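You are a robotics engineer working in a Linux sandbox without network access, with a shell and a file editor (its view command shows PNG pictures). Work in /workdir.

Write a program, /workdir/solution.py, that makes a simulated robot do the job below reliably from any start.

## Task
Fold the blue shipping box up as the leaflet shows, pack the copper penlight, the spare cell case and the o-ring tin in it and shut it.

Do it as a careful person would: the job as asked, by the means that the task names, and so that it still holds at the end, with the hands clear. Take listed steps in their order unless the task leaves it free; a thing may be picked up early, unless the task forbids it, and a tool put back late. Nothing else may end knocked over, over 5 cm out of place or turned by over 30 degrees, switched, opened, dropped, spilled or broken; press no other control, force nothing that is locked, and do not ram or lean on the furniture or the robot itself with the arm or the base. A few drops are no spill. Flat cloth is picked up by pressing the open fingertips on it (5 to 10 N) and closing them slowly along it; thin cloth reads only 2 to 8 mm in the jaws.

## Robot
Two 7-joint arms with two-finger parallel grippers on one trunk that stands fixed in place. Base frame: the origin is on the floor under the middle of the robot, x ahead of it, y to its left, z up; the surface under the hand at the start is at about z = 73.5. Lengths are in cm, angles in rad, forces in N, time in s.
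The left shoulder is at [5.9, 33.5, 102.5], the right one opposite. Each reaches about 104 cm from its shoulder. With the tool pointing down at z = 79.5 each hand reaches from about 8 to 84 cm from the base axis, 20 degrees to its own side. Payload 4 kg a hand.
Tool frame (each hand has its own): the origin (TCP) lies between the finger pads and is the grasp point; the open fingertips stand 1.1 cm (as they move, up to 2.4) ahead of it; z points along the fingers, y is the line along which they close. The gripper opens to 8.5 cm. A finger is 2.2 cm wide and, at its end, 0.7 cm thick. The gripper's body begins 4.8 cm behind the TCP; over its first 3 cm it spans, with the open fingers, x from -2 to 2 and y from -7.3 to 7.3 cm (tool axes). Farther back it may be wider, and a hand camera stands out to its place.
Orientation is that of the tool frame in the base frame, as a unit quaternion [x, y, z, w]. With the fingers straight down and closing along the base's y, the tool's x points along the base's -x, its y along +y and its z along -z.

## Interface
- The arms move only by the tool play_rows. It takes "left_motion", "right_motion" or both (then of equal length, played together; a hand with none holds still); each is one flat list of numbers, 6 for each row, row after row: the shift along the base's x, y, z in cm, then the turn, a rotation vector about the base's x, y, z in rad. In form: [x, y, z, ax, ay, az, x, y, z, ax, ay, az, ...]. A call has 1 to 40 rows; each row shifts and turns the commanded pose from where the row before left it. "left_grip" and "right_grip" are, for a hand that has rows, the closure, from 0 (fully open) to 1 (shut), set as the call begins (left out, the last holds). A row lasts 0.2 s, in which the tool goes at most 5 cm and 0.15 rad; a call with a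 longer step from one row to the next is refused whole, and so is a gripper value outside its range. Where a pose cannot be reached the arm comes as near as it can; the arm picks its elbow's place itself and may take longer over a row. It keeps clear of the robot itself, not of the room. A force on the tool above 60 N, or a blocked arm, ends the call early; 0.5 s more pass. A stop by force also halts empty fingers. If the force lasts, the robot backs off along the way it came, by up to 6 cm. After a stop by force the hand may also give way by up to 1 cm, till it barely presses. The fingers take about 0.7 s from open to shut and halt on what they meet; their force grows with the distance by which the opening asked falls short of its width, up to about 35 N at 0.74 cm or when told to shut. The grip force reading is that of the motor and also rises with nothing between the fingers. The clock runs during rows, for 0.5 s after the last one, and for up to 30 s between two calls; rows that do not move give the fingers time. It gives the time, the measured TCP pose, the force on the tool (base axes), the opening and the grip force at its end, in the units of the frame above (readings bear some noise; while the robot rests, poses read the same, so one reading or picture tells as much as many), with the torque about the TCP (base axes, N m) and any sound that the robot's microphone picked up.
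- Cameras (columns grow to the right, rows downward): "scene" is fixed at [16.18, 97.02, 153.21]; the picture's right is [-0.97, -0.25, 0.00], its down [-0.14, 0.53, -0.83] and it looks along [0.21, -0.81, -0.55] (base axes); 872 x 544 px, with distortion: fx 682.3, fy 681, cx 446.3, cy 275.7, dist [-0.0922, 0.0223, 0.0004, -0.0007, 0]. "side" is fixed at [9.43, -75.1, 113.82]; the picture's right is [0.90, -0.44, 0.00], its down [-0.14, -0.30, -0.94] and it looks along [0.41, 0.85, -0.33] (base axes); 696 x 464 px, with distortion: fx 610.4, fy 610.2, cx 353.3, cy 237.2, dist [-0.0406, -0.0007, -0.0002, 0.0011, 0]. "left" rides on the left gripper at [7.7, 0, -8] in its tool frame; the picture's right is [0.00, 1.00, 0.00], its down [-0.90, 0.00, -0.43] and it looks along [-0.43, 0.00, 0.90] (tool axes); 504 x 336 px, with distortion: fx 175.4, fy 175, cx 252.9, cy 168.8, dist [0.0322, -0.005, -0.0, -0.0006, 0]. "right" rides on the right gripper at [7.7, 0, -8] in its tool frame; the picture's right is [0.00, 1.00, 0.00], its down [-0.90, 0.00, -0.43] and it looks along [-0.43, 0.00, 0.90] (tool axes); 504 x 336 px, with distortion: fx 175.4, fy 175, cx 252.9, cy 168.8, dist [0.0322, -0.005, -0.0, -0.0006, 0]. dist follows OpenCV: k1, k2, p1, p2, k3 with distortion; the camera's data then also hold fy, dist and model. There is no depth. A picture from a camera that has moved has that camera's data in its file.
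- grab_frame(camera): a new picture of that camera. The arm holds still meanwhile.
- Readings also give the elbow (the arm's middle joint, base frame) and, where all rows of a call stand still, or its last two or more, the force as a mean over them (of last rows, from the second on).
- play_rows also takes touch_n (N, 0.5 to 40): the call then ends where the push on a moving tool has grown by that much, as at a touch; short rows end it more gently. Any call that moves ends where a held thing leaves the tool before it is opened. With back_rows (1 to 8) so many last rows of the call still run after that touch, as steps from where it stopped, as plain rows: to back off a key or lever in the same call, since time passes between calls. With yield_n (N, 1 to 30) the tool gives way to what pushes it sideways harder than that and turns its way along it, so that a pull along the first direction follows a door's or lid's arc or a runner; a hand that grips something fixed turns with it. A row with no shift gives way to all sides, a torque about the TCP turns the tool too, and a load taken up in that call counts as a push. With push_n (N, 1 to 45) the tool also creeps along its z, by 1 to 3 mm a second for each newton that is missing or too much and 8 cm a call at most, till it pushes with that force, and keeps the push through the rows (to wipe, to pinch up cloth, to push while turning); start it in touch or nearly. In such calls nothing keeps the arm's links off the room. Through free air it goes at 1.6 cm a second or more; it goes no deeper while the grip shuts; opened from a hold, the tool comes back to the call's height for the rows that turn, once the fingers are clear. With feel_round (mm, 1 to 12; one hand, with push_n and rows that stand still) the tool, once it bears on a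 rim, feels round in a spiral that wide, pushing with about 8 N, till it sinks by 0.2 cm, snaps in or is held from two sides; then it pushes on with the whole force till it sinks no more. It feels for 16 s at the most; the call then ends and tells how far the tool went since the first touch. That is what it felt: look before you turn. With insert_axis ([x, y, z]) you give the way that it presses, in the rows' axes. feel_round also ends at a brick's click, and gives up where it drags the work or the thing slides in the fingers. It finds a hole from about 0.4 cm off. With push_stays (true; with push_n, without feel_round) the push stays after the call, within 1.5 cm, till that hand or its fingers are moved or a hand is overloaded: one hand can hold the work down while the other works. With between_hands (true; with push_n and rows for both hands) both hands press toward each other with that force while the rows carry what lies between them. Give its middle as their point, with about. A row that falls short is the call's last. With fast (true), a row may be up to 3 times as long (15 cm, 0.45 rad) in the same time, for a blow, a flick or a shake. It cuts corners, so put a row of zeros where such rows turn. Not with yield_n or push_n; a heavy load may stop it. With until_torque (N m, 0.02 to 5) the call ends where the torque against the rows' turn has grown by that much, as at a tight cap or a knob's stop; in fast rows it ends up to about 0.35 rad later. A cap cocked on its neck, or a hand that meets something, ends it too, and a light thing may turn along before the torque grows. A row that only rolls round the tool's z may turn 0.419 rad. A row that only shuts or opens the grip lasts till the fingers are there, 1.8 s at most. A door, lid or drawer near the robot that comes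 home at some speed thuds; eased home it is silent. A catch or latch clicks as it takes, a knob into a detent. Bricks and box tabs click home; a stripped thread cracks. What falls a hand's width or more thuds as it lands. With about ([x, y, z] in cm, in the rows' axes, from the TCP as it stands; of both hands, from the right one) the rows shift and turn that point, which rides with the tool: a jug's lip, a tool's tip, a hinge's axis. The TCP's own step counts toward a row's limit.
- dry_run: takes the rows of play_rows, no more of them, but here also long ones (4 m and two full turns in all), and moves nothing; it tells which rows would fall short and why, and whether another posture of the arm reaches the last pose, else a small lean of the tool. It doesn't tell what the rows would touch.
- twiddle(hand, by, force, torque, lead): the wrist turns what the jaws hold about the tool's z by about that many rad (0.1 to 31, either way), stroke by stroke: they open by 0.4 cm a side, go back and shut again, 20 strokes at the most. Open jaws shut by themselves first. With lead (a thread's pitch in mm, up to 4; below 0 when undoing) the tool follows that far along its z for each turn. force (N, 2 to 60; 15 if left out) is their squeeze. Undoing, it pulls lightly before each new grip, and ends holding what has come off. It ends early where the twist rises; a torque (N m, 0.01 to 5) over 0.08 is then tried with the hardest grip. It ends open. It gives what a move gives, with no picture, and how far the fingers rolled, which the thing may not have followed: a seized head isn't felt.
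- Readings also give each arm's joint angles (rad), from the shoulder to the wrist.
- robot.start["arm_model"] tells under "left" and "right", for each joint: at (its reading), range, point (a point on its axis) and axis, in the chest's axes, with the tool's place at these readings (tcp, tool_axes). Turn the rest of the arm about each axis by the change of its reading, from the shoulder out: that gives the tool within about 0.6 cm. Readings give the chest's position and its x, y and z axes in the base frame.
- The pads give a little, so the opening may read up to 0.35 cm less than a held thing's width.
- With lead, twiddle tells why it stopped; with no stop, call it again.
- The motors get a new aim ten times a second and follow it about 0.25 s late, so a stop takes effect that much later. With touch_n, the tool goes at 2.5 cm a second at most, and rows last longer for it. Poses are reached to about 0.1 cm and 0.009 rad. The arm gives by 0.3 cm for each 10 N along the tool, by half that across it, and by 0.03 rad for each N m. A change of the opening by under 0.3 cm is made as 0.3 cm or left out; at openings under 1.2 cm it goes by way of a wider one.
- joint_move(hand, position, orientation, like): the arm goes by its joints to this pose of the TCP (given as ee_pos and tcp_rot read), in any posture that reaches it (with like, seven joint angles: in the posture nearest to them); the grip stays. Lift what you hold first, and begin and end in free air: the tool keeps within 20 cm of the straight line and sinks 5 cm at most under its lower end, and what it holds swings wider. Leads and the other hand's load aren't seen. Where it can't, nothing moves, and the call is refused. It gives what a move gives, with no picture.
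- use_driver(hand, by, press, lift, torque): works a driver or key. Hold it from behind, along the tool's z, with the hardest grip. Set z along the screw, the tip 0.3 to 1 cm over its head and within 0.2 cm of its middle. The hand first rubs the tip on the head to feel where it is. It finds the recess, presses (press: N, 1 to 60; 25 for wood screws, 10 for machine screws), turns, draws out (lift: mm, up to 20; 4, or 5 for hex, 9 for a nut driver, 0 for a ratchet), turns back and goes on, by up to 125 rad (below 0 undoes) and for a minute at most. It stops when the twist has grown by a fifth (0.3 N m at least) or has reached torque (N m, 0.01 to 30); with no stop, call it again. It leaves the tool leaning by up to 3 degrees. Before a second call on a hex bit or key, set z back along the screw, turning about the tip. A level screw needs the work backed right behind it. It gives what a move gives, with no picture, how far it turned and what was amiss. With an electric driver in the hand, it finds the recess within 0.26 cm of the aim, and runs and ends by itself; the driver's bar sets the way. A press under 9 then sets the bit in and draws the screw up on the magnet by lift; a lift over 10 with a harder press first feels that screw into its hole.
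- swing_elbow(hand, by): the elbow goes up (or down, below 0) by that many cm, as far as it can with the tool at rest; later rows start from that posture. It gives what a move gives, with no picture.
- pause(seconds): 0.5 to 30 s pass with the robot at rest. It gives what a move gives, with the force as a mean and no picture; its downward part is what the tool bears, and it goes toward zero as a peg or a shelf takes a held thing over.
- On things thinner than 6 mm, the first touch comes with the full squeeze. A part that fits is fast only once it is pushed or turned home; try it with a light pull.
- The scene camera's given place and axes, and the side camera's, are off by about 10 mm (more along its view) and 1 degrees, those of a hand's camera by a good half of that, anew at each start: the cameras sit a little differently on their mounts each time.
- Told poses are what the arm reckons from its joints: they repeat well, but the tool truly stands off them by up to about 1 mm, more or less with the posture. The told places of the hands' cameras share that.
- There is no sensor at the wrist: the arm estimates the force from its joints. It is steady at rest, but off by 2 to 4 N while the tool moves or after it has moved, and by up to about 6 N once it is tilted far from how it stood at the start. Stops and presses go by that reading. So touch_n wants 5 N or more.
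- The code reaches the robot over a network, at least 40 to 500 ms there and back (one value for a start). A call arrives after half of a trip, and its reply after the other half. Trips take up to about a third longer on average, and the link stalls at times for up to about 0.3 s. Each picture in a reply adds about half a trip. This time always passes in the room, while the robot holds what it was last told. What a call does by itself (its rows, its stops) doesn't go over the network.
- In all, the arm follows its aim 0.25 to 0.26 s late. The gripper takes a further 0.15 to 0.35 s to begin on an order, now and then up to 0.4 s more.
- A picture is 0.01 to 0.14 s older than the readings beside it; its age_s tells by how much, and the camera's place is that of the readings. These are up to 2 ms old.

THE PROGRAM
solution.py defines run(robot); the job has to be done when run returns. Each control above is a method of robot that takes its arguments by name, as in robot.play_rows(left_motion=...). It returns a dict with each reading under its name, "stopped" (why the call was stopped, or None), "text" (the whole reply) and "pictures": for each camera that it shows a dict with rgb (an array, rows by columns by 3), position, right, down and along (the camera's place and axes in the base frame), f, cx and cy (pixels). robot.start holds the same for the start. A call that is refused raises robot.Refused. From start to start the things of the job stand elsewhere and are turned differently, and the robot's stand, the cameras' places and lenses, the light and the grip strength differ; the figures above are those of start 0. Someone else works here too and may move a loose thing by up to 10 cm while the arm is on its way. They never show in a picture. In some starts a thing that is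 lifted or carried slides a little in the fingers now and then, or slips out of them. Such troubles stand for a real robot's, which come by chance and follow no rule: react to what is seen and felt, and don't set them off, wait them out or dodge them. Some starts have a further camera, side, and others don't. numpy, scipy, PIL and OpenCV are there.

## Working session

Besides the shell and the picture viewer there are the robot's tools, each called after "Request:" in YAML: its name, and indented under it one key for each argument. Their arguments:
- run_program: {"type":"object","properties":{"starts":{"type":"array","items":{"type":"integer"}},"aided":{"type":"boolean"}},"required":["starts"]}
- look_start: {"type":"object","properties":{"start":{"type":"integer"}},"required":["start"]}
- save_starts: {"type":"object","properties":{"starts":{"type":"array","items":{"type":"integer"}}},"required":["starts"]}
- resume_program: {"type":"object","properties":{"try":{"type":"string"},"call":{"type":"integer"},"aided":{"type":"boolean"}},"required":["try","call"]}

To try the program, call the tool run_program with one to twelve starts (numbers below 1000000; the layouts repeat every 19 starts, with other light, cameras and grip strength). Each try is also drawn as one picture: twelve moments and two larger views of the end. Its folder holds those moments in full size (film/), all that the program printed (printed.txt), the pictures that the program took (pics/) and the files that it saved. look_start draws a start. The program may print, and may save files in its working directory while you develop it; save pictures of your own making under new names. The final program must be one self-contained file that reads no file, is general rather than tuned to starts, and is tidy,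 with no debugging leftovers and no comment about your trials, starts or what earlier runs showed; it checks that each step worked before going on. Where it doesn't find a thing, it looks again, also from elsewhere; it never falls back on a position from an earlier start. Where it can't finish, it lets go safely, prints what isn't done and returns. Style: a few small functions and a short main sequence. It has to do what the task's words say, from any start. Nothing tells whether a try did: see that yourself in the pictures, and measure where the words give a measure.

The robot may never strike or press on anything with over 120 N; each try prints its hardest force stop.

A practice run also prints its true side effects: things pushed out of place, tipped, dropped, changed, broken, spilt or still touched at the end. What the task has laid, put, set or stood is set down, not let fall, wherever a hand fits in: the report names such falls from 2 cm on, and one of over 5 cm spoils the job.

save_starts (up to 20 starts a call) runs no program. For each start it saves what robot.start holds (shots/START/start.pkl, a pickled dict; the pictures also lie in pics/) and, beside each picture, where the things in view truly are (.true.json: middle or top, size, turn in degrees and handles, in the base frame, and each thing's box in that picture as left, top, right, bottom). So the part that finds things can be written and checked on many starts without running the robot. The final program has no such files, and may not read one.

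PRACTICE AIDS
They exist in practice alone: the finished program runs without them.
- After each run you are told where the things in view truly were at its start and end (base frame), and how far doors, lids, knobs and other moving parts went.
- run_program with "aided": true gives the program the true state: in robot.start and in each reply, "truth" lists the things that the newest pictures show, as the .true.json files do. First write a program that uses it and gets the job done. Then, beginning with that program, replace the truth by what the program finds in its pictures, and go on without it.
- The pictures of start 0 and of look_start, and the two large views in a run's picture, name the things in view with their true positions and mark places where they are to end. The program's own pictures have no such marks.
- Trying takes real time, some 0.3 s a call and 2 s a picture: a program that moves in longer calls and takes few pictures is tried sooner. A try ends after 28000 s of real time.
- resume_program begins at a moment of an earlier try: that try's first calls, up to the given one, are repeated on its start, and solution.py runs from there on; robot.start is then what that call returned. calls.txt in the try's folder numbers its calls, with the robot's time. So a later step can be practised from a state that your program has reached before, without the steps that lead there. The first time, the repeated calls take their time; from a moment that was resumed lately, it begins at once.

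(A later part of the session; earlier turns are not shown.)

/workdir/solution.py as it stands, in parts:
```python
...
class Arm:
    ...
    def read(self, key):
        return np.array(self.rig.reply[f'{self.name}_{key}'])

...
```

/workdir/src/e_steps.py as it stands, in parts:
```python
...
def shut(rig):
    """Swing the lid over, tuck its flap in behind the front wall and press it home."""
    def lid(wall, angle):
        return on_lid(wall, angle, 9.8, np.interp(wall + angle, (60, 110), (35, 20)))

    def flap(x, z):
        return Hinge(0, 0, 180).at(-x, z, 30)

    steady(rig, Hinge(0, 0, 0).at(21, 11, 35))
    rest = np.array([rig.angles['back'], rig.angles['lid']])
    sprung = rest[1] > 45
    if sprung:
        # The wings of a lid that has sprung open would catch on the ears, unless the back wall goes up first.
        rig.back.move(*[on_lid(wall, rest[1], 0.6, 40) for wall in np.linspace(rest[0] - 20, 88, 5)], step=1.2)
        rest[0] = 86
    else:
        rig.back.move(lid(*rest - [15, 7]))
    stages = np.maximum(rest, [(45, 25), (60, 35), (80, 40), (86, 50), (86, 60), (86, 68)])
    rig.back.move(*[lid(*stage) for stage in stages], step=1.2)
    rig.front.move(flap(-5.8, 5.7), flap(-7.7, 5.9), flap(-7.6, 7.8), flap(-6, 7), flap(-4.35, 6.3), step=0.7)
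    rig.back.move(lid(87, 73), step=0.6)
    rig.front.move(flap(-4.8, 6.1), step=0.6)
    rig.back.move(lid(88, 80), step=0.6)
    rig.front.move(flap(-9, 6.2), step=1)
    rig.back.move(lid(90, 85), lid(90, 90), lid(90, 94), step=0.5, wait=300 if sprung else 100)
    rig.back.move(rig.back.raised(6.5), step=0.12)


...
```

```bash
cd /workdir && sed -i 's/wait=300 if sprung else 100/wait=100/' src/e_steps.py && python3 - <<'E'
p='src/e_steps.py'
s=open(p).read()
s=s.replace("""    sprung = rest[1] > 45
    if sprung:
""","""    if rest[1] > 45:
""")
open(p,'w').write(s)
E
cat src/[a-y]_*.py > solution.py && python3 -c "import solution" && (python3 -m pyflakes solution.py 2>/dev/null || true) && grep -n "truth\|open(\|imwrite\|pickle" solution.py; cp solution.py keep/v078.py; wc -l solution.py
```

```text
1142 solution.py
```

Request:
run_program:
  starts: [212,220,214,218,219,221]

```text
start 212: the program ran to its end; ended at 829 s after 337 calls; force stops 0; side effects: none; picture: runs/078_start212/film.png
truly, at the start (base frame, cm): blue shipping box middle [46.7, -9.8, 73.6], turned 77.0 degrees; copper penlight middle [43.6, 12.9, 74.5], turned -69.0 degrees; blue shipping box inside top [46.5, -9.7, 73.8], turned 77.0 degrees; spare cell case middle [52.5, -34.3, 74.4], turned -34.0 degrees; o-ring tin middle [29.0, -25.6, 74.4], turned -114.0 degrees; blue shipping box right back ear middle [41.0, 3.4, 73.6], turned to 0.0 degrees (shut 90.0, open 0.0); blue shipping box right lid wing middle [32.6, 4.2, 73.6], turned to 0.0 degrees (shut 90.0, open 0.0); burnt board middle [50.5, -46.5, 74.9], turned -90.0 degrees; blue shipping box back wall middle [38.3, -7.9, 73.6], turned to -0.0 degrees (shut 90.0, open 0.0); blue shipping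 box right side middle [49.3, 1.5, 73.6], turned to 0.0 degrees (shut 90.0, open 0.0); blue shipping box lid middle [30.5, -6.1, 73.6], turned to -0.0 degrees (shut 90.0, open 0.0); blue shipping box left front ear middle [52.6, -23.0, 73.6], turned to -0.0 degrees (shut 90.0, open 0.0); ribbed parts rest middle [40.0, -46.5, 74.1], turned -90.0 degrees; lamp thumb nut middle [41.5, -60.0, 82.3], turned -90.0 degrees; blue shipping box lid flap middle [23.1, -4.4, 73.6], turned to 0.0 degrees (shut 90.0, open 0.0); pack cell middle [32.6, 25.8, 77.1], turned -90.0 degrees
truly, at the end (base frame, cm): blue shipping box middle [40.9, -20.4, 73.6], turned -1.0 degrees; copper penlight middle [39.5, -16.8, 74.8], turned -96.0 degrees; blue shipping box inside top [40.9, -20.2, 73.8], turned -1.0 degrees; spare cell case middle [37.8, -21.7, 74.7], turned -91.0 degrees; o-ring tin middle [45.9, -20.9, 74.7], turned -118.0 degrees; blue shipping box wall top middle [40.8, -26.3, 78.5], turned to 88.4 degrees (shut 90.0, open 0.0); blue shipping box lid middle [40.9, -19.7, 78.2], turned to 94.6 degrees (shut 90.0, open 0.0); blue shipping box inner wall middle [40.8, -25.9, 76.1], turned to 90.8 degrees (shut 90.0, open 0.0); blue shipping box lid flap middle [40.8, -25.4, 76.1], turned to 85.0 degrees (shut 90.0, open 0.0); blue shipping box front wall middle [40.8, -26.6, 76.1], turned to 89.4 degrees (shut 90.0, open 0.0); blue shipping box right front ear middle [47.0, -26.4, 76.1], turned to 89.6 degrees (shut 90.0, open 0.0); blue shipping box left front ear middle [34.6, -26.1, 76.1], turned to 89.6 degrees (shut 90.0, open 0.0); blue shipping box right lid wing middle [49.6, -20.1, 76.5], turned to 91.6 degrees (shut 90.0, open 0.0); blue shipping box left lid wing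 middle [32.3, -19.7, 76.5], turned to 91.4 degrees (shut 90.0, open 0.0); blue shipping box right side middle [50.1, -20.6, 76.1], turned to 90.0 degrees (shut 90.0, open 0.0); blue shipping box left side middle [31.8, -20.2, 76.1], turned to 90.0 degrees (shut 90.0, open 0.0)
truly, parts that move: blue shipping box right back ear turns from 90 (shut) to 0 (open) degrees: 0 at the start, -22 to 159.4 on the way, 90 at the end; blue shipping box right lid wing turns from 90 (shut) to 0 (open) degrees: 0 at the start, 0 to 162.2 on the way, 91.6 at the end; blue shipping box back wall turns from 90 (shut) to 0 (open) degrees: -0 at the start, -0.8 to 90.6 on the way, 87.5 at the end; blue shipping box right side turns from 90 (shut) to 0 (open) degrees: 0 at the start, 0 to 144 on the way, 90 at the end; blue shipping box lid turns from 90 (shut) to 0 (open) degrees: -0 at the start, -0.2 to 94.6 on the way, 94.6 at the end; blue shipping box left front ear turns from 90 (shut) to 0 (open) degrees: -0 at the start, -21.2 to 155.8 on the way, 89.6 at the end; blue shipping box lid flap turns from 90 (shut) to 0 (open) degrees: 0 at the start, 0 to 136.4 on the way, 85 at the end; blue shipping box left back ear turns from 90 (shut) to 0 (open) degrees: 0 at the start, -21.2 to 158.7 on the way, 86.7 at the end

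start 220: the program ran to its end; ended at 729 s after 319 calls; force stops 0; side effects: none; picture: runs/078_start220/film.png
truly, at the start (base frame, cm): blue shipping box middle [46.7, -9.4, 73.6], turned 75.0 degrees; copper penlight middle [42.5, 16.3, 74.5], turned 45.0 degrees; blue shipping box inside top [46.5, -9.4, 73.8], turned 75.0 degrees; spare cell case middle [29.9, -27.8, 74.4], turned 31.0 degrees; o-ring tin middle [44.6, -31.6, 74.4], turned -63.0 degrees; blue shipping box right side middle [49.8, 1.7, 73.6], turned to 0.0 degrees (shut 90.0, open 0.0); blue shipping box right back ear middle [41.5, 4.0, 73.6], turned to 0.0 degrees (shut 90.0, open 0.0); blue shipping box back wall middle [38.4, -7.2, 73.6], turned to -0.0 degrees (shut 90.0, open 0.0); blue shipping box right front ear middle [58.2, -0.6, 73.6], turned to -0.0 degrees (shut 90.0, open 0.0); blue shipping box right lid wing middle [33.2, 5.1, 73.6], turned to 0.0 degrees (shut 90.0, open 0.0); blue shipping box front wall middle [55.0, -11.7, 73.6], turned to -0.0 degrees (shut 90.0, open 0.0); blue shipping box lid middle [30.7, -5.0, 73.6], turned to -0.0 degrees (shut 90.0, open 0.0); blue shipping box wall top middle [57.6, -12.4, 73.6], turned to -0.0 degrees (shut 90.0, open 0.0); blue shipping box inner wall middle [60.2, -13.1, 73.6], turned to -0.0 degrees (shut 90.0, open 0.0); blue shipping box left side middle [43.7, -20.6, 73.6], turned to 0.0 degrees (shut 90.0, open 0.0); blue shipping box left back ear middle [35.4, -18.3, 73.6], turned to 0.0 degrees (shut 90.0, open 0.0)
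truly, at the end (base frame, cm): blue shipping box middle [43.4, -16.2, 73.6], turned -1.0 degrees; copper penlight middle [41.5, -12.4, 74.8], turned 87.0 degrees; blue shipping box inside top [43.4, -16.0, 73.8], turned -1.0 degrees; spare cell case middle [39.8, -17.3, 74.7], turned 89.0 degrees; o-ring tin middle [48.4, -16.5, 74.7], turned -139.0 degrees; blue shipping box wall top middle [43.3, -22.0, 78.5], turned to 88.5 degrees (shut 90.0, open 0.0); blue shipping box lid middle [43.4, -15.5, 78.3], turned to 93.7 degrees (shut 90.0, open 0.0); blue shipping box lid flap middle [43.3, -21.2, 76.3], turned to 86.0 degrees (shut 90.0, open 0.0); blue shipping box inner wall middle [43.3, -21.7, 76.1], turned to 90.7 degrees (shut 90.0, open 0.0); blue shipping box front wall middle [43.3, -22.4, 76.1], turned to 89.4 degrees (shut 90.0, open 0.0); blue shipping box right front ear middle [49.6, -22.1, 76.1], turned to 89.6 degrees (shut 90.0, open 0.0); blue shipping box left front ear middle [37.1, -22.0, 76.1], turned to 89.6 degrees (shut 90.0, open 0.0); blue shipping box right lid wing middle [52.1, -15.8, 76.6], turned to 90.7 degrees (shut 90.0, open 0.0); blue shipping box left lid wing middle [34.7, -15.6, 76.6], turned to 89.4 degrees (shut 90.0, open 0.0); blue shipping box right side middle [52.6, -16.3, 76.1], turned to 89.6 degrees (shut 90.0, open 0.0); blue shipping box left side middle [34.2, -16.1, 76.1], turned to 89.6 degrees (shut 90.0, open 0.0)
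truly, parts that move: blue shipping box right side turns from 90 (shut) to 0 (open) degrees: 0 at the start, 0 to 142 on the way, 89.6 at the end; blue shipping box right back ear turns from 90 (shut) to 0 (open) degrees: 0 at the start, -16.4 to 158.7 on the way, 86.4 at the end; blue shipping box back wall turns from 90 (shut) to 0 (open) degrees: -0 at the start, -0.6 to 90.6 on the way, 87.4 at the end; blue shipping box right front ear turns from 90 (shut) to 0 (open) degrees: -0 at the start, -16.5 to 159.1 on the way, 89.6 at the end; blue shipping box right lid wing turns from 90 (shut) to 0 (open) degrees: 0 at the start, 0 to 161 on the way, 90.7 at the end; blue shipping box front wall turns from 90 (shut) to 0 (open) degrees: -0 at the start, -0.1 to 92.3 on the way, 89.4 at the end; blue shipping box lid turns from 90 (shut) to 0 (open) degrees: -0 at the start, -0.1 to 93.7 on the way, 93.7 at the end; blue shipping box wall top turns from 90 (shut) to 0 (open) degrees: -0 at the start, -0 to 90.7 on the way, 88.5 at the end

start 214: the program ran to its end; ended at 754 s after 318 calls; force stops 0; side effects: none; picture: runs/078_start214/film.png
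truly, at the start (base frame, cm): blue shipping box middle [42.8, -4.8, 73.6], turned -75.0 degrees; copper penlight middle [61.4, 17.9, 74.5], turned -121.0 degrees; blue shipping box inside top [43.0, -4.8, 73.8], turned -75.0 degrees; spare cell case middle [61.0, -19.6, 74.4], turned -129.0 degrees; o-ring tin middle [51.7, -23.5, 74.4], turned 76.0 degrees; burnt board middle [55.5, -36.5, 74.9], turned -90.0 degrees; lamp thumb nut middle [46.5, -50.0, 82.3], turned -90.0 degrees; ribbed parts rest middle [45.0, -36.5, 74.1], turned -90.0 degrees; blue shipping box left lid wing middle [56.5, 9.6, 73.6], turned to 0.0 degrees (shut 90.0, open 0.0); blue shipping box left back ear middle [48.1, 8.5, 73.6], turned to 0.0 degrees (shut 90.0, open 0.0); blue shipping box right side middle [45.8, -16.0, 73.6], turned to 0.0 degrees (shut 90.0, open 0.0); blue shipping box right back ear middle [54.0, -13.8, 73.6], turned to 0.0 degrees (shut 90.0, open 0.0); blue shipping box left side middle [39.9, 6.4, 73.6], turned to 0.0 degrees (shut 90.0, open 0.0); yellow fuse middle [50.5, 34.5, 75.6], turned -90.0 degrees; front frame middle [46.5, -55.0, 81.1], turned -90.0 degrees; blue shipping box right front ear middle [37.3, -18.2, 73.6], turned to -0.0 degrees (shut 90.0, open 0.0)
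truly, at the end (base frame, cm): blue shipping box middle [43.5, -11.4, 73.6], turned -1.0 degrees; copper penlight middle [42.1, -7.7, 74.8], turned -95.0 degrees; blue shipping box inside top [43.5, -11.3, 73.8], turned -1.0 degrees; spare cell case middle [40.2, -12.7, 74.7], turned -91.0 degrees; o-ring tin middle [48.5, -11.8, 74.7], turned 26.0 degrees; blue shipping box wall top middle [43.4, -17.3, 78.5], turned to 88.1 degrees (shut 90.0, open 0.0); blue shipping box lid middle [43.5, -10.7, 78.2], turned to 94.6 degrees (shut 90.0, open 0.0); blue shipping box inner wall middle [43.4, -16.9, 76.1], turned to 91.1 degrees (shut 90.0, open 0.0); blue shipping box lid flap middle [43.4, -16.4, 76.1], turned to 85.0 degrees (shut 90.0, open 0.0); blue shipping box front wall middle [43.4, -17.6, 76.1], turned to 89.4 degrees (shut 90.0, open 0.0); blue shipping box right front ear middle [49.6, -17.4, 76.0], turned to 89.6 degrees (shut 90.0, open 0.0); blue shipping box left front ear middle [37.2, -17.1, 76.0], turned to 89.6 degrees (shut 90.0, open 0.0); blue shipping box right lid wing middle [52.2, -11.1, 76.5], turned to 90.9 degrees (shut 90.0, open 0.0); blue shipping box left lid wing middle [34.8, -10.8, 76.5], turned to 89.6 degrees (shut 90.0, open 0.0); blue shipping box right side middle [52.7, -11.6, 76.1], turned to 90.2 degrees (shut 90.0, open 0.0); blue shipping box left side middle [34.4, -11.2, 76.1], turned to 90.2 degrees (shut 90.0, open 0.0)
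truly, parts that move: blue shipping box left lid wing turns from 90 (shut) to 0 (open) degrees: 0 at the start, 0 to 158.8 on the way, 89.6 at the end; blue shipping box left back ear turns from 90 (shut) to 0 (open) degrees: 0 at the start, -17 to 159 on the way, 90 at the end; blue shipping box right side turns from 90 (shut) to 0 (open) degrees: 0 at the start, 0 to 142.1 on the way, 90.2 at the end; blue shipping box right back ear turns from 90 (shut) to 0 (open) degrees: 0 at the start, -16.7 to 158.4 on the way, 86.6 at the end; blue shipping box left side turns from 90 (shut) to 0 (open) degrees: 0 at the start, 0 to 142.1 on the way, 90.2 at the end; blue shipping box right front ear turns from 90 (shut) to 0 (open) degrees: -0 at the start, -16.7 to 158.1 on the way, 89.6 at the end; blue shipping box left front ear turns from 90 (shut) to 0 (open) degrees: -0 at the start, -17 to 158.2 on the way, 89.6 at the end; blue shipping box front wall turns from 90 (shut) to 0 (open) degrees: -0 at the start, -0 to 91.7 on the way, 89.4 at the end

start 218: the program ran to its end; ended at 796 s after 332 calls; force stops 0; side effects: none; picture: runs/078_start218/film.png
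truly, at the start (base frame, cm): blue shipping box middle [48.8, 2.3, 73.6], turned -72.0 degrees; copper penlight middle [53.4, 26.4, 74.5], turned -86.0 degrees; blue shipping box inside top [49.0, 2.3, 73.8], turned -72.0 degrees; spare cell case middle [64.1, -13.0, 74.4], turned 112.0 degrees; o-ring tin middle [50.8, -17.8, 74.4], turned 175.0 degrees; ribbed parts rest middle [55.0, -31.5, 74.1], turned -90.0 degrees; blue shipping box right front ear middle [44.0, -11.4, 73.6], turned to -0.0 degrees (shut 90.0, open 0.0); blue shipping box right side middle [52.3, -8.7, 73.6], turned to 0.0 degrees (shut 90.0, open 0.0); lamp thumb nut middle [56.5, -45.0, 82.3], turned -90.0 degrees; blue shipping box left side middle [45.3, 13.3, 73.6], turned to 0.0 degrees (shut 90.0, open 0.0); blue shipping box left front ear middle [36.9, 10.6, 73.6], turned to -0.0 degrees (shut 90.0, open 0.0); burnt board middle [65.5, -31.5, 74.9], turned -90.0 degrees; blue shipping box left back ear middle [53.4, 15.9, 73.6], turned to 0.0 degrees (shut 90.0, open 0.0); blue shipping box right back ear middle [60.4, -6.1, 73.6], turned to 0.0 degrees (shut 90.0, open 0.0); blue shipping box front wall middle [40.6, -0.4, 73.6], turned to -0.0 degrees (shut 90.0, open 0.0); blue shipping box back wall middle [57.0, 4.9, 73.6], turned to -0.0 degrees (shut 90.0, open 0.0)
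truly, at the end (base frame, cm): blue shipping box middle [47.5, -6.4, 73.6], turned -1.0 degrees; copper penlight middle [45.9, -2.7, 74.8], turned -97.0 degrees; blue shipping box inside top [47.5, -6.3, 73.8], turned -1.0 degrees; spare cell case middle [44.2, -7.6, 74.7], turned 90.0 degrees; o-ring tin middle [52.5, -6.7, 74.7], turned 126.0 degrees; blue shipping box wall top middle [47.5, -12.3, 78.5], turned to 88.3 degrees (shut 90.0, open 0.0); blue shipping box lid middle [47.5, -5.7, 78.3], turned to 94.3 degrees (shut 90.0, open 0.0); blue shipping box lid flap middle [47.5, -11.5, 76.1], turned to 85.3 degrees (shut 90.0, open 0.0); blue shipping box inner wall middle [47.5, -11.9, 76.1], turned to 90.8 degrees (shut 90.0, open 0.0); blue shipping box front wall middle [47.5, -12.6, 76.1], turned to 89.4 degrees (shut 90.0, open 0.0); blue shipping box right front ear middle [53.7, -12.3, 76.1], turned to 89.6 degrees (shut 90.0, open 0.0); blue shipping box left front ear middle [41.2, -12.2, 76.1], turned to 89.6 degrees (shut 90.0, open 0.0); blue shipping box right lid wing middle [56.2, -6.0, 76.5], turned to 90.2 degrees (shut 90.0, open 0.0); blue shipping box left lid wing middle [38.8, -5.9, 76.5], turned to 89.6 degrees (shut 90.0, open 0.0); blue shipping box left side middle [38.4, -6.3, 76.1], turned to 89.9 degrees (shut 90.0, open 0.0); blue shipping box right side middle [56.7, -6.5, 76.1], turned to 89.7 degrees (shut 90.0, open 0.0)
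truly, parts that move: blue shipping box right front ear turns from 90 (shut) to 0 (open) degrees: -0 at the start, -14.3 to 160.1 on the way, 89.6 at the end; blue shipping box right side turns from 90 (shut) to 0 (open) degrees: 0 at the start, 0 to 141.4 on the way, 89.7 at the end; blue shipping box left side turns from 90 (shut) to 0 (open) degrees: 0 at the start, 0 to 142.7 on the way, 89.9 at the end; blue shipping box left front ear turns from 90 (shut) to 0 (open) degrees: -0 at the start, -18.5 to 158.4 on the way, 89.6 at the end; blue shipping box left back ear turns from 90 (shut) to 0 (open) degrees: 0 at the start, -18.5 to 158.1 on the way, 86.4 at the end; blue shipping box right back ear turns from 90 (shut) to 0 (open) degrees: 0 at the start, -14.3 to 158.4 on the way, 90 at the end; blue shipping box front wall turns from 90 (shut) to 0 (open) degrees: -0 at the start, -0 to 92 on the way, 89.4 at the end; blue shipping box back wall turns from 90 (shut) to 0 (open) degrees: -0 at the start, -0.6 to 90.6 on the way, 87.5 at the end

start 219: the program ran to its end; ended at 891 s after 332 calls; force stops 0; side effects: none; picture: runs/078_start219/film.png
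truly, at the start (base frame, cm): blue shipping box middle [54.1, -3.6, 73.6], turned -117.0 degrees; copper penlight middle [71.9, 15.4, 74.5], turned 86.0 degrees; blue shipping box inside top [54.3, -3.6, 73.8], turned -117.0 degrees; spare cell case middle [59.8, -27.7, 74.4], turned 5.0 degrees; o-ring tin middle [44.6, -29.4, 74.4], turned 175.0 degrees; blue shipping box right back ear middle [56.4, -17.7, 73.6], turned to 0.0 degrees (shut 90.0, open 0.0); blue shipping box right side middle [48.8, -13.8, 73.6], turned to 0.0 degrees (shut 90.0, open 0.0); ribbed parts rest middle [55.0, -41.5, 74.1], turned -90.0 degrees; blue shipping box right lid wing middle [64.3, -20.6, 73.6], turned to 0.0 degrees (shut 90.0, open 0.0); blue shipping box right front ear middle [41.0, -9.8, 73.6], turned to -0.0 degrees (shut 90.0, open 0.0); blue shipping box left front ear middle [51.7, 10.7, 73.6], turned to -0.0 degrees (shut 90.0, open 0.0); blue shipping box inner wall middle [41.7, 2.9, 73.6], turned to -0.0 degrees (shut 90.0, open 0.0); blue shipping box wall top middle [44.1, 1.6, 73.6], turned to -0.0 degrees (shut 90.0, open 0.0); blue shipping box front wall middle [46.5, 0.4, 73.6], turned to -0.0 degrees (shut 90.0, open 0.0); burnt board middle [65.5, -41.5, 74.9], turned -90.0 degrees; pack cell middle [43.4, 30.8, 77.1], turned -90.0 degrees
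truly, at the end (base frame, cm): blue shipping box middle [50.2, 4.4, 73.6], turned -179.0 degrees; copper penlight middle [48.4, 0.3, 74.8], turned 93.0 degrees; blue shipping box inside top [50.2, 4.3, 73.8], turned -179.0 degrees; spare cell case middle [47.0, 5.4, 74.7], turned -89.0 degrees; o-ring tin middle [55.4, 4.8, 74.7], turned 120.0 degrees; blue shipping box wall top middle [50.1, 10.3, 78.5], turned to 88.6 degrees (shut 90.0, open 0.0); blue shipping box lid middle [50.2, 3.7, 78.3], turned to 94.2 degrees (shut 90.0, open 0.0); blue shipping box lid flap middle [50.1, 9.5, 76.1], turned to 85.5 degrees (shut 90.0, open 0.0); blue shipping box inner wall middle [50.1, 9.9, 76.1], turned to 90.5 degrees (shut 90.0, open 0.0); blue shipping box front wall middle [50.1, 10.6, 76.1], turned to 89.4 degrees (shut 90.0, open 0.0); blue shipping box left front ear middle [56.3, 10.4, 76.1], turned to 89.6 degrees (shut 90.0, open 0.0); blue shipping box right front ear middle [43.8, 10.1, 76.1], turned to 89.6 degrees (shut 90.0, open 0.0); blue shipping box left lid wing middle [58.8, 4.1, 76.5], turned to 91.8 degrees (shut 90.0, open 0.0); blue shipping box right lid wing middle [41.5, 3.8, 76.5], turned to 90.9 degrees (shut 90.0, open 0.0); blue shipping box left side middle [59.4, 4.6, 76.1], turned to 89.7 degrees (shut 90.0, open 0.0); blue shipping box right side middle [41.0, 4.2, 76.1], turned to 90.0 degrees (shut 90.0, open 0.0)
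truly, parts that move: blue shipping box right back ear turns from 90 (shut) to 0 (open) degrees: 0 at the start, -20.9 to 156.4 on the way, 86.4 at the end; blue shipping box right side turns from 90 (shut) to 0 (open) degrees: 0 at the start, 0 to 143.6 on the way, 90 at the end; blue shipping box right lid wing turns from 90 (shut) to 0 (open) degrees: 0 at the start, 0 to 160.2 on the way, 90.9 at the end; blue shipping box right front ear turns from 90 (shut) to 0 (open) degrees: -0 at the start, -21 to 158 on the way, 89.6 at the end; blue shipping box left front ear turns from 90 (shut) to 0 (open) degrees: -0 at the start, -13.3 to 159.9 on the way, 89.6 at the end; blue shipping box inner wall turns from 90 (shut) to 0 (open) degrees: -0 at the start, -0.1 to 135.9 on the way, 90.5 at the end; blue shipping box wall top turns from 90 (shut) to 0 (open) degrees: -0 at the start, -0 to 91 on the way, 88.6 at the end; blue shipping box front wall turns from 90 (shut) to 0 (open) degrees: -0 at the start, -0.1 to 92.1 on the way, 89.4 at the end

start 221: the program ran to its end; ended at 770 s after 335 calls; force stops 0; side effects: none; picture: runs/078_start221/film.png
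truly, at the start (base frame, cm): blue shipping box middle [39.1, -7.1, 73.6], turned -76.0 degrees; copper penlight middle [54.5, 17.1, 74.5], turned 33.0 degrees; blue shipping box inside top [39.2, -7.0, 73.8], turned -76.0 degrees; spare cell case middle [48.7, -28.2, 74.4], turned 86.0 degrees; o-ring tin middle [36.9, -32.1, 74.4], turned 95.0 degrees; blue shipping box left lid wing middle [53.0, 7.1, 73.6], turned to 0.0 degrees (shut 90.0, open 0.0); lamp thumb nut middle [46.5, -55.0, 82.3], turned -90.0 degrees; blue shipping box left back ear middle [44.6, 6.2, 73.6], turned to 0.0 degrees (shut 90.0, open 0.0); blue shipping box lid middle [55.2, -3.1, 73.6], turned to -0.0 degrees (shut 90.0, open 0.0); blue shipping box lid flap middle [62.6, -1.4, 73.6], turned to 0.0 degrees (shut 90.0, open 0.0); blue shipping box back wall middle [47.4, -5.1, 73.6], turned to -0.0 degrees (shut 90.0, open 0.0); ribbed parts rest middle [45.0, -41.5, 74.1], turned -90.0 degrees; burnt board middle [55.5, -41.5, 74.9], turned -90.0 degrees; front frame middle [46.5, -60.0, 81.1], turned -90.0 degrees; blue shipping box left side middle [36.3, 4.2, 73.6], turned to 0.0 degrees (shut 90.0, open 0.0); cover pane middle [46.5, -60.0, 80.4], turned -90.0 degrees
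truly, at the end (base frame, cm): blue shipping box middle [43.4, -16.3, 73.6], turned -1.0 degrees; copper penlight middle [41.8, -12.2, 74.8], turned 83.0 degrees; blue shipping box inside top [43.4, -16.2, 73.8], turned -1.0 degrees; spare cell case middle [40.2, -17.4, 74.7], turned 89.0 degrees; o-ring tin middle [48.2, -16.7, 74.7], turned 37.0 degrees; blue shipping box wall top middle [43.3, -22.2, 78.5], turned to 88.8 degrees (shut 90.0, open 0.0); blue shipping box lid middle [43.4, -15.6, 78.3], turned to 94.5 degrees (shut 90.0, open 0.0); blue shipping box inner wall middle [43.3, -21.8, 76.1], turned to 90.4 degrees (shut 90.0, open 0.0); blue shipping box lid flap middle [43.3, -21.3, 76.1], turned to 85.2 degrees (shut 90.0, open 0.0); blue shipping box front wall middle [43.3, -22.5, 76.1], turned to 89.4 degrees (shut 90.0, open 0.0); blue shipping box right front ear middle [49.5, -22.3, 76.0], turned to 89.6 degrees (shut 90.0, open 0.0); blue shipping box left front ear middle [37.1, -22.1, 76.0], turned to 89.6 degrees (shut 90.0, open 0.0); blue shipping box right lid wing middle [52.1, -16.0, 76.5], turned to 90.3 degrees (shut 90.0, open 0.0); blue shipping box left lid wing middle [34.7, -15.7, 76.5], turned to 90.0 degrees (shut 90.0, open 0.0); blue shipping box right side middle [52.5, -16.5, 76.1], turned to 90.2 degrees (shut 90.0, open 0.0); blue shipping box left side middle [34.3, -16.2, 76.1], turned to 90.2 degrees (shut 90.0, open 0.0)
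truly, parts that move: blue shipping box left lid wing turns from 90 (shut) to 0 (open) degrees: 0 at the start, 0 to 159.8 on the way, 90 at the end; blue shipping box left back ear turns from 90 (shut) to 0 (open) degrees: 0 at the start, -20.3 to 157.8 on the way, 90 at the end; blue shipping box lid turns from 90 (shut) to 0 (open) degrees: -0 at the start, -0.2 to 94.5 on the way, 94.5 at the end; blue shipping box lid flap turns from 90 (shut) to 0 (open) degrees: 0 at the start, 0 to 138.4 on the way, 85.2 at the end; blue shipping box back wall turns from 90 (shut) to 0 (open) degrees: -0 at the start, -0.4 to 90.5 on the way, 87.5 at the end; blue shipping box left side turns from 90 (shut) to 0 (open) degrees: 0 at the start, 0 to 143.3 on the way, 90.2 at the end; blue shipping box right side turns from 90 (shut) to 0 (open) degrees: 0 at the start, 0 to 143 on the way, 90.2 at the end; blue shipping box right front ear turns from 90 (shut) to 0 (open) degrees: -0 at the start, -19.3 to 159.6 on the way, 89.6 at the end
```

```bash
cd /workdir && for d in runs/078_*; do echo "== $d"; cat $d/printed.txt; done; ls start0/pics
```

```text
== runs/078_start212
== runs/078_start214
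== runs/078_start218
== runs/078_start219
== runs/078_start220
== runs/078_start221
000_left.json
000_left.png
000_right.json
000_right.png
000_scene.json
000_scene.png
000_side.json
000_side.png
```

View /workdir/runs/078_start220/film.png

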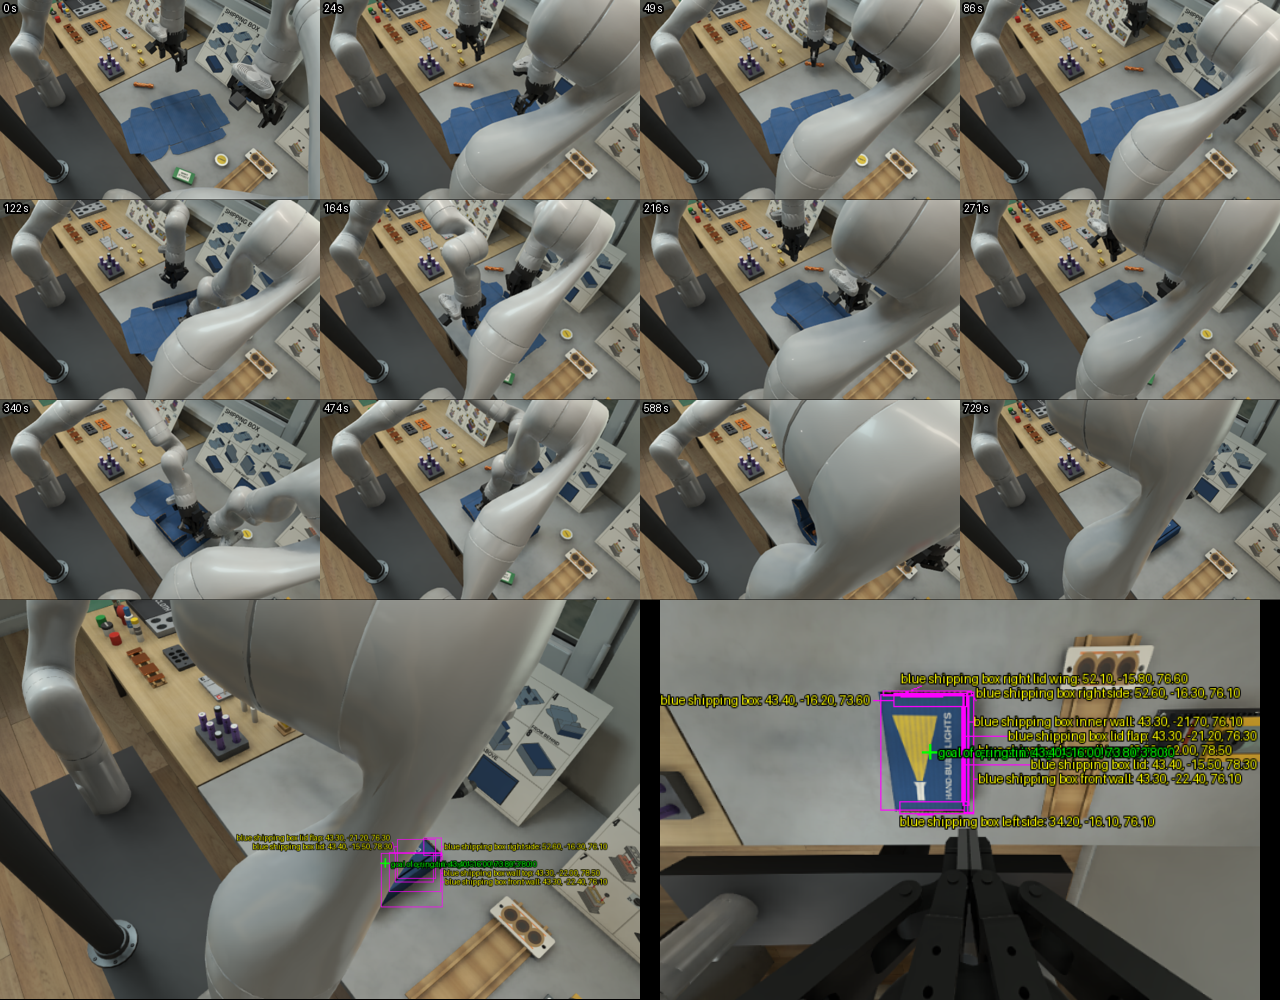

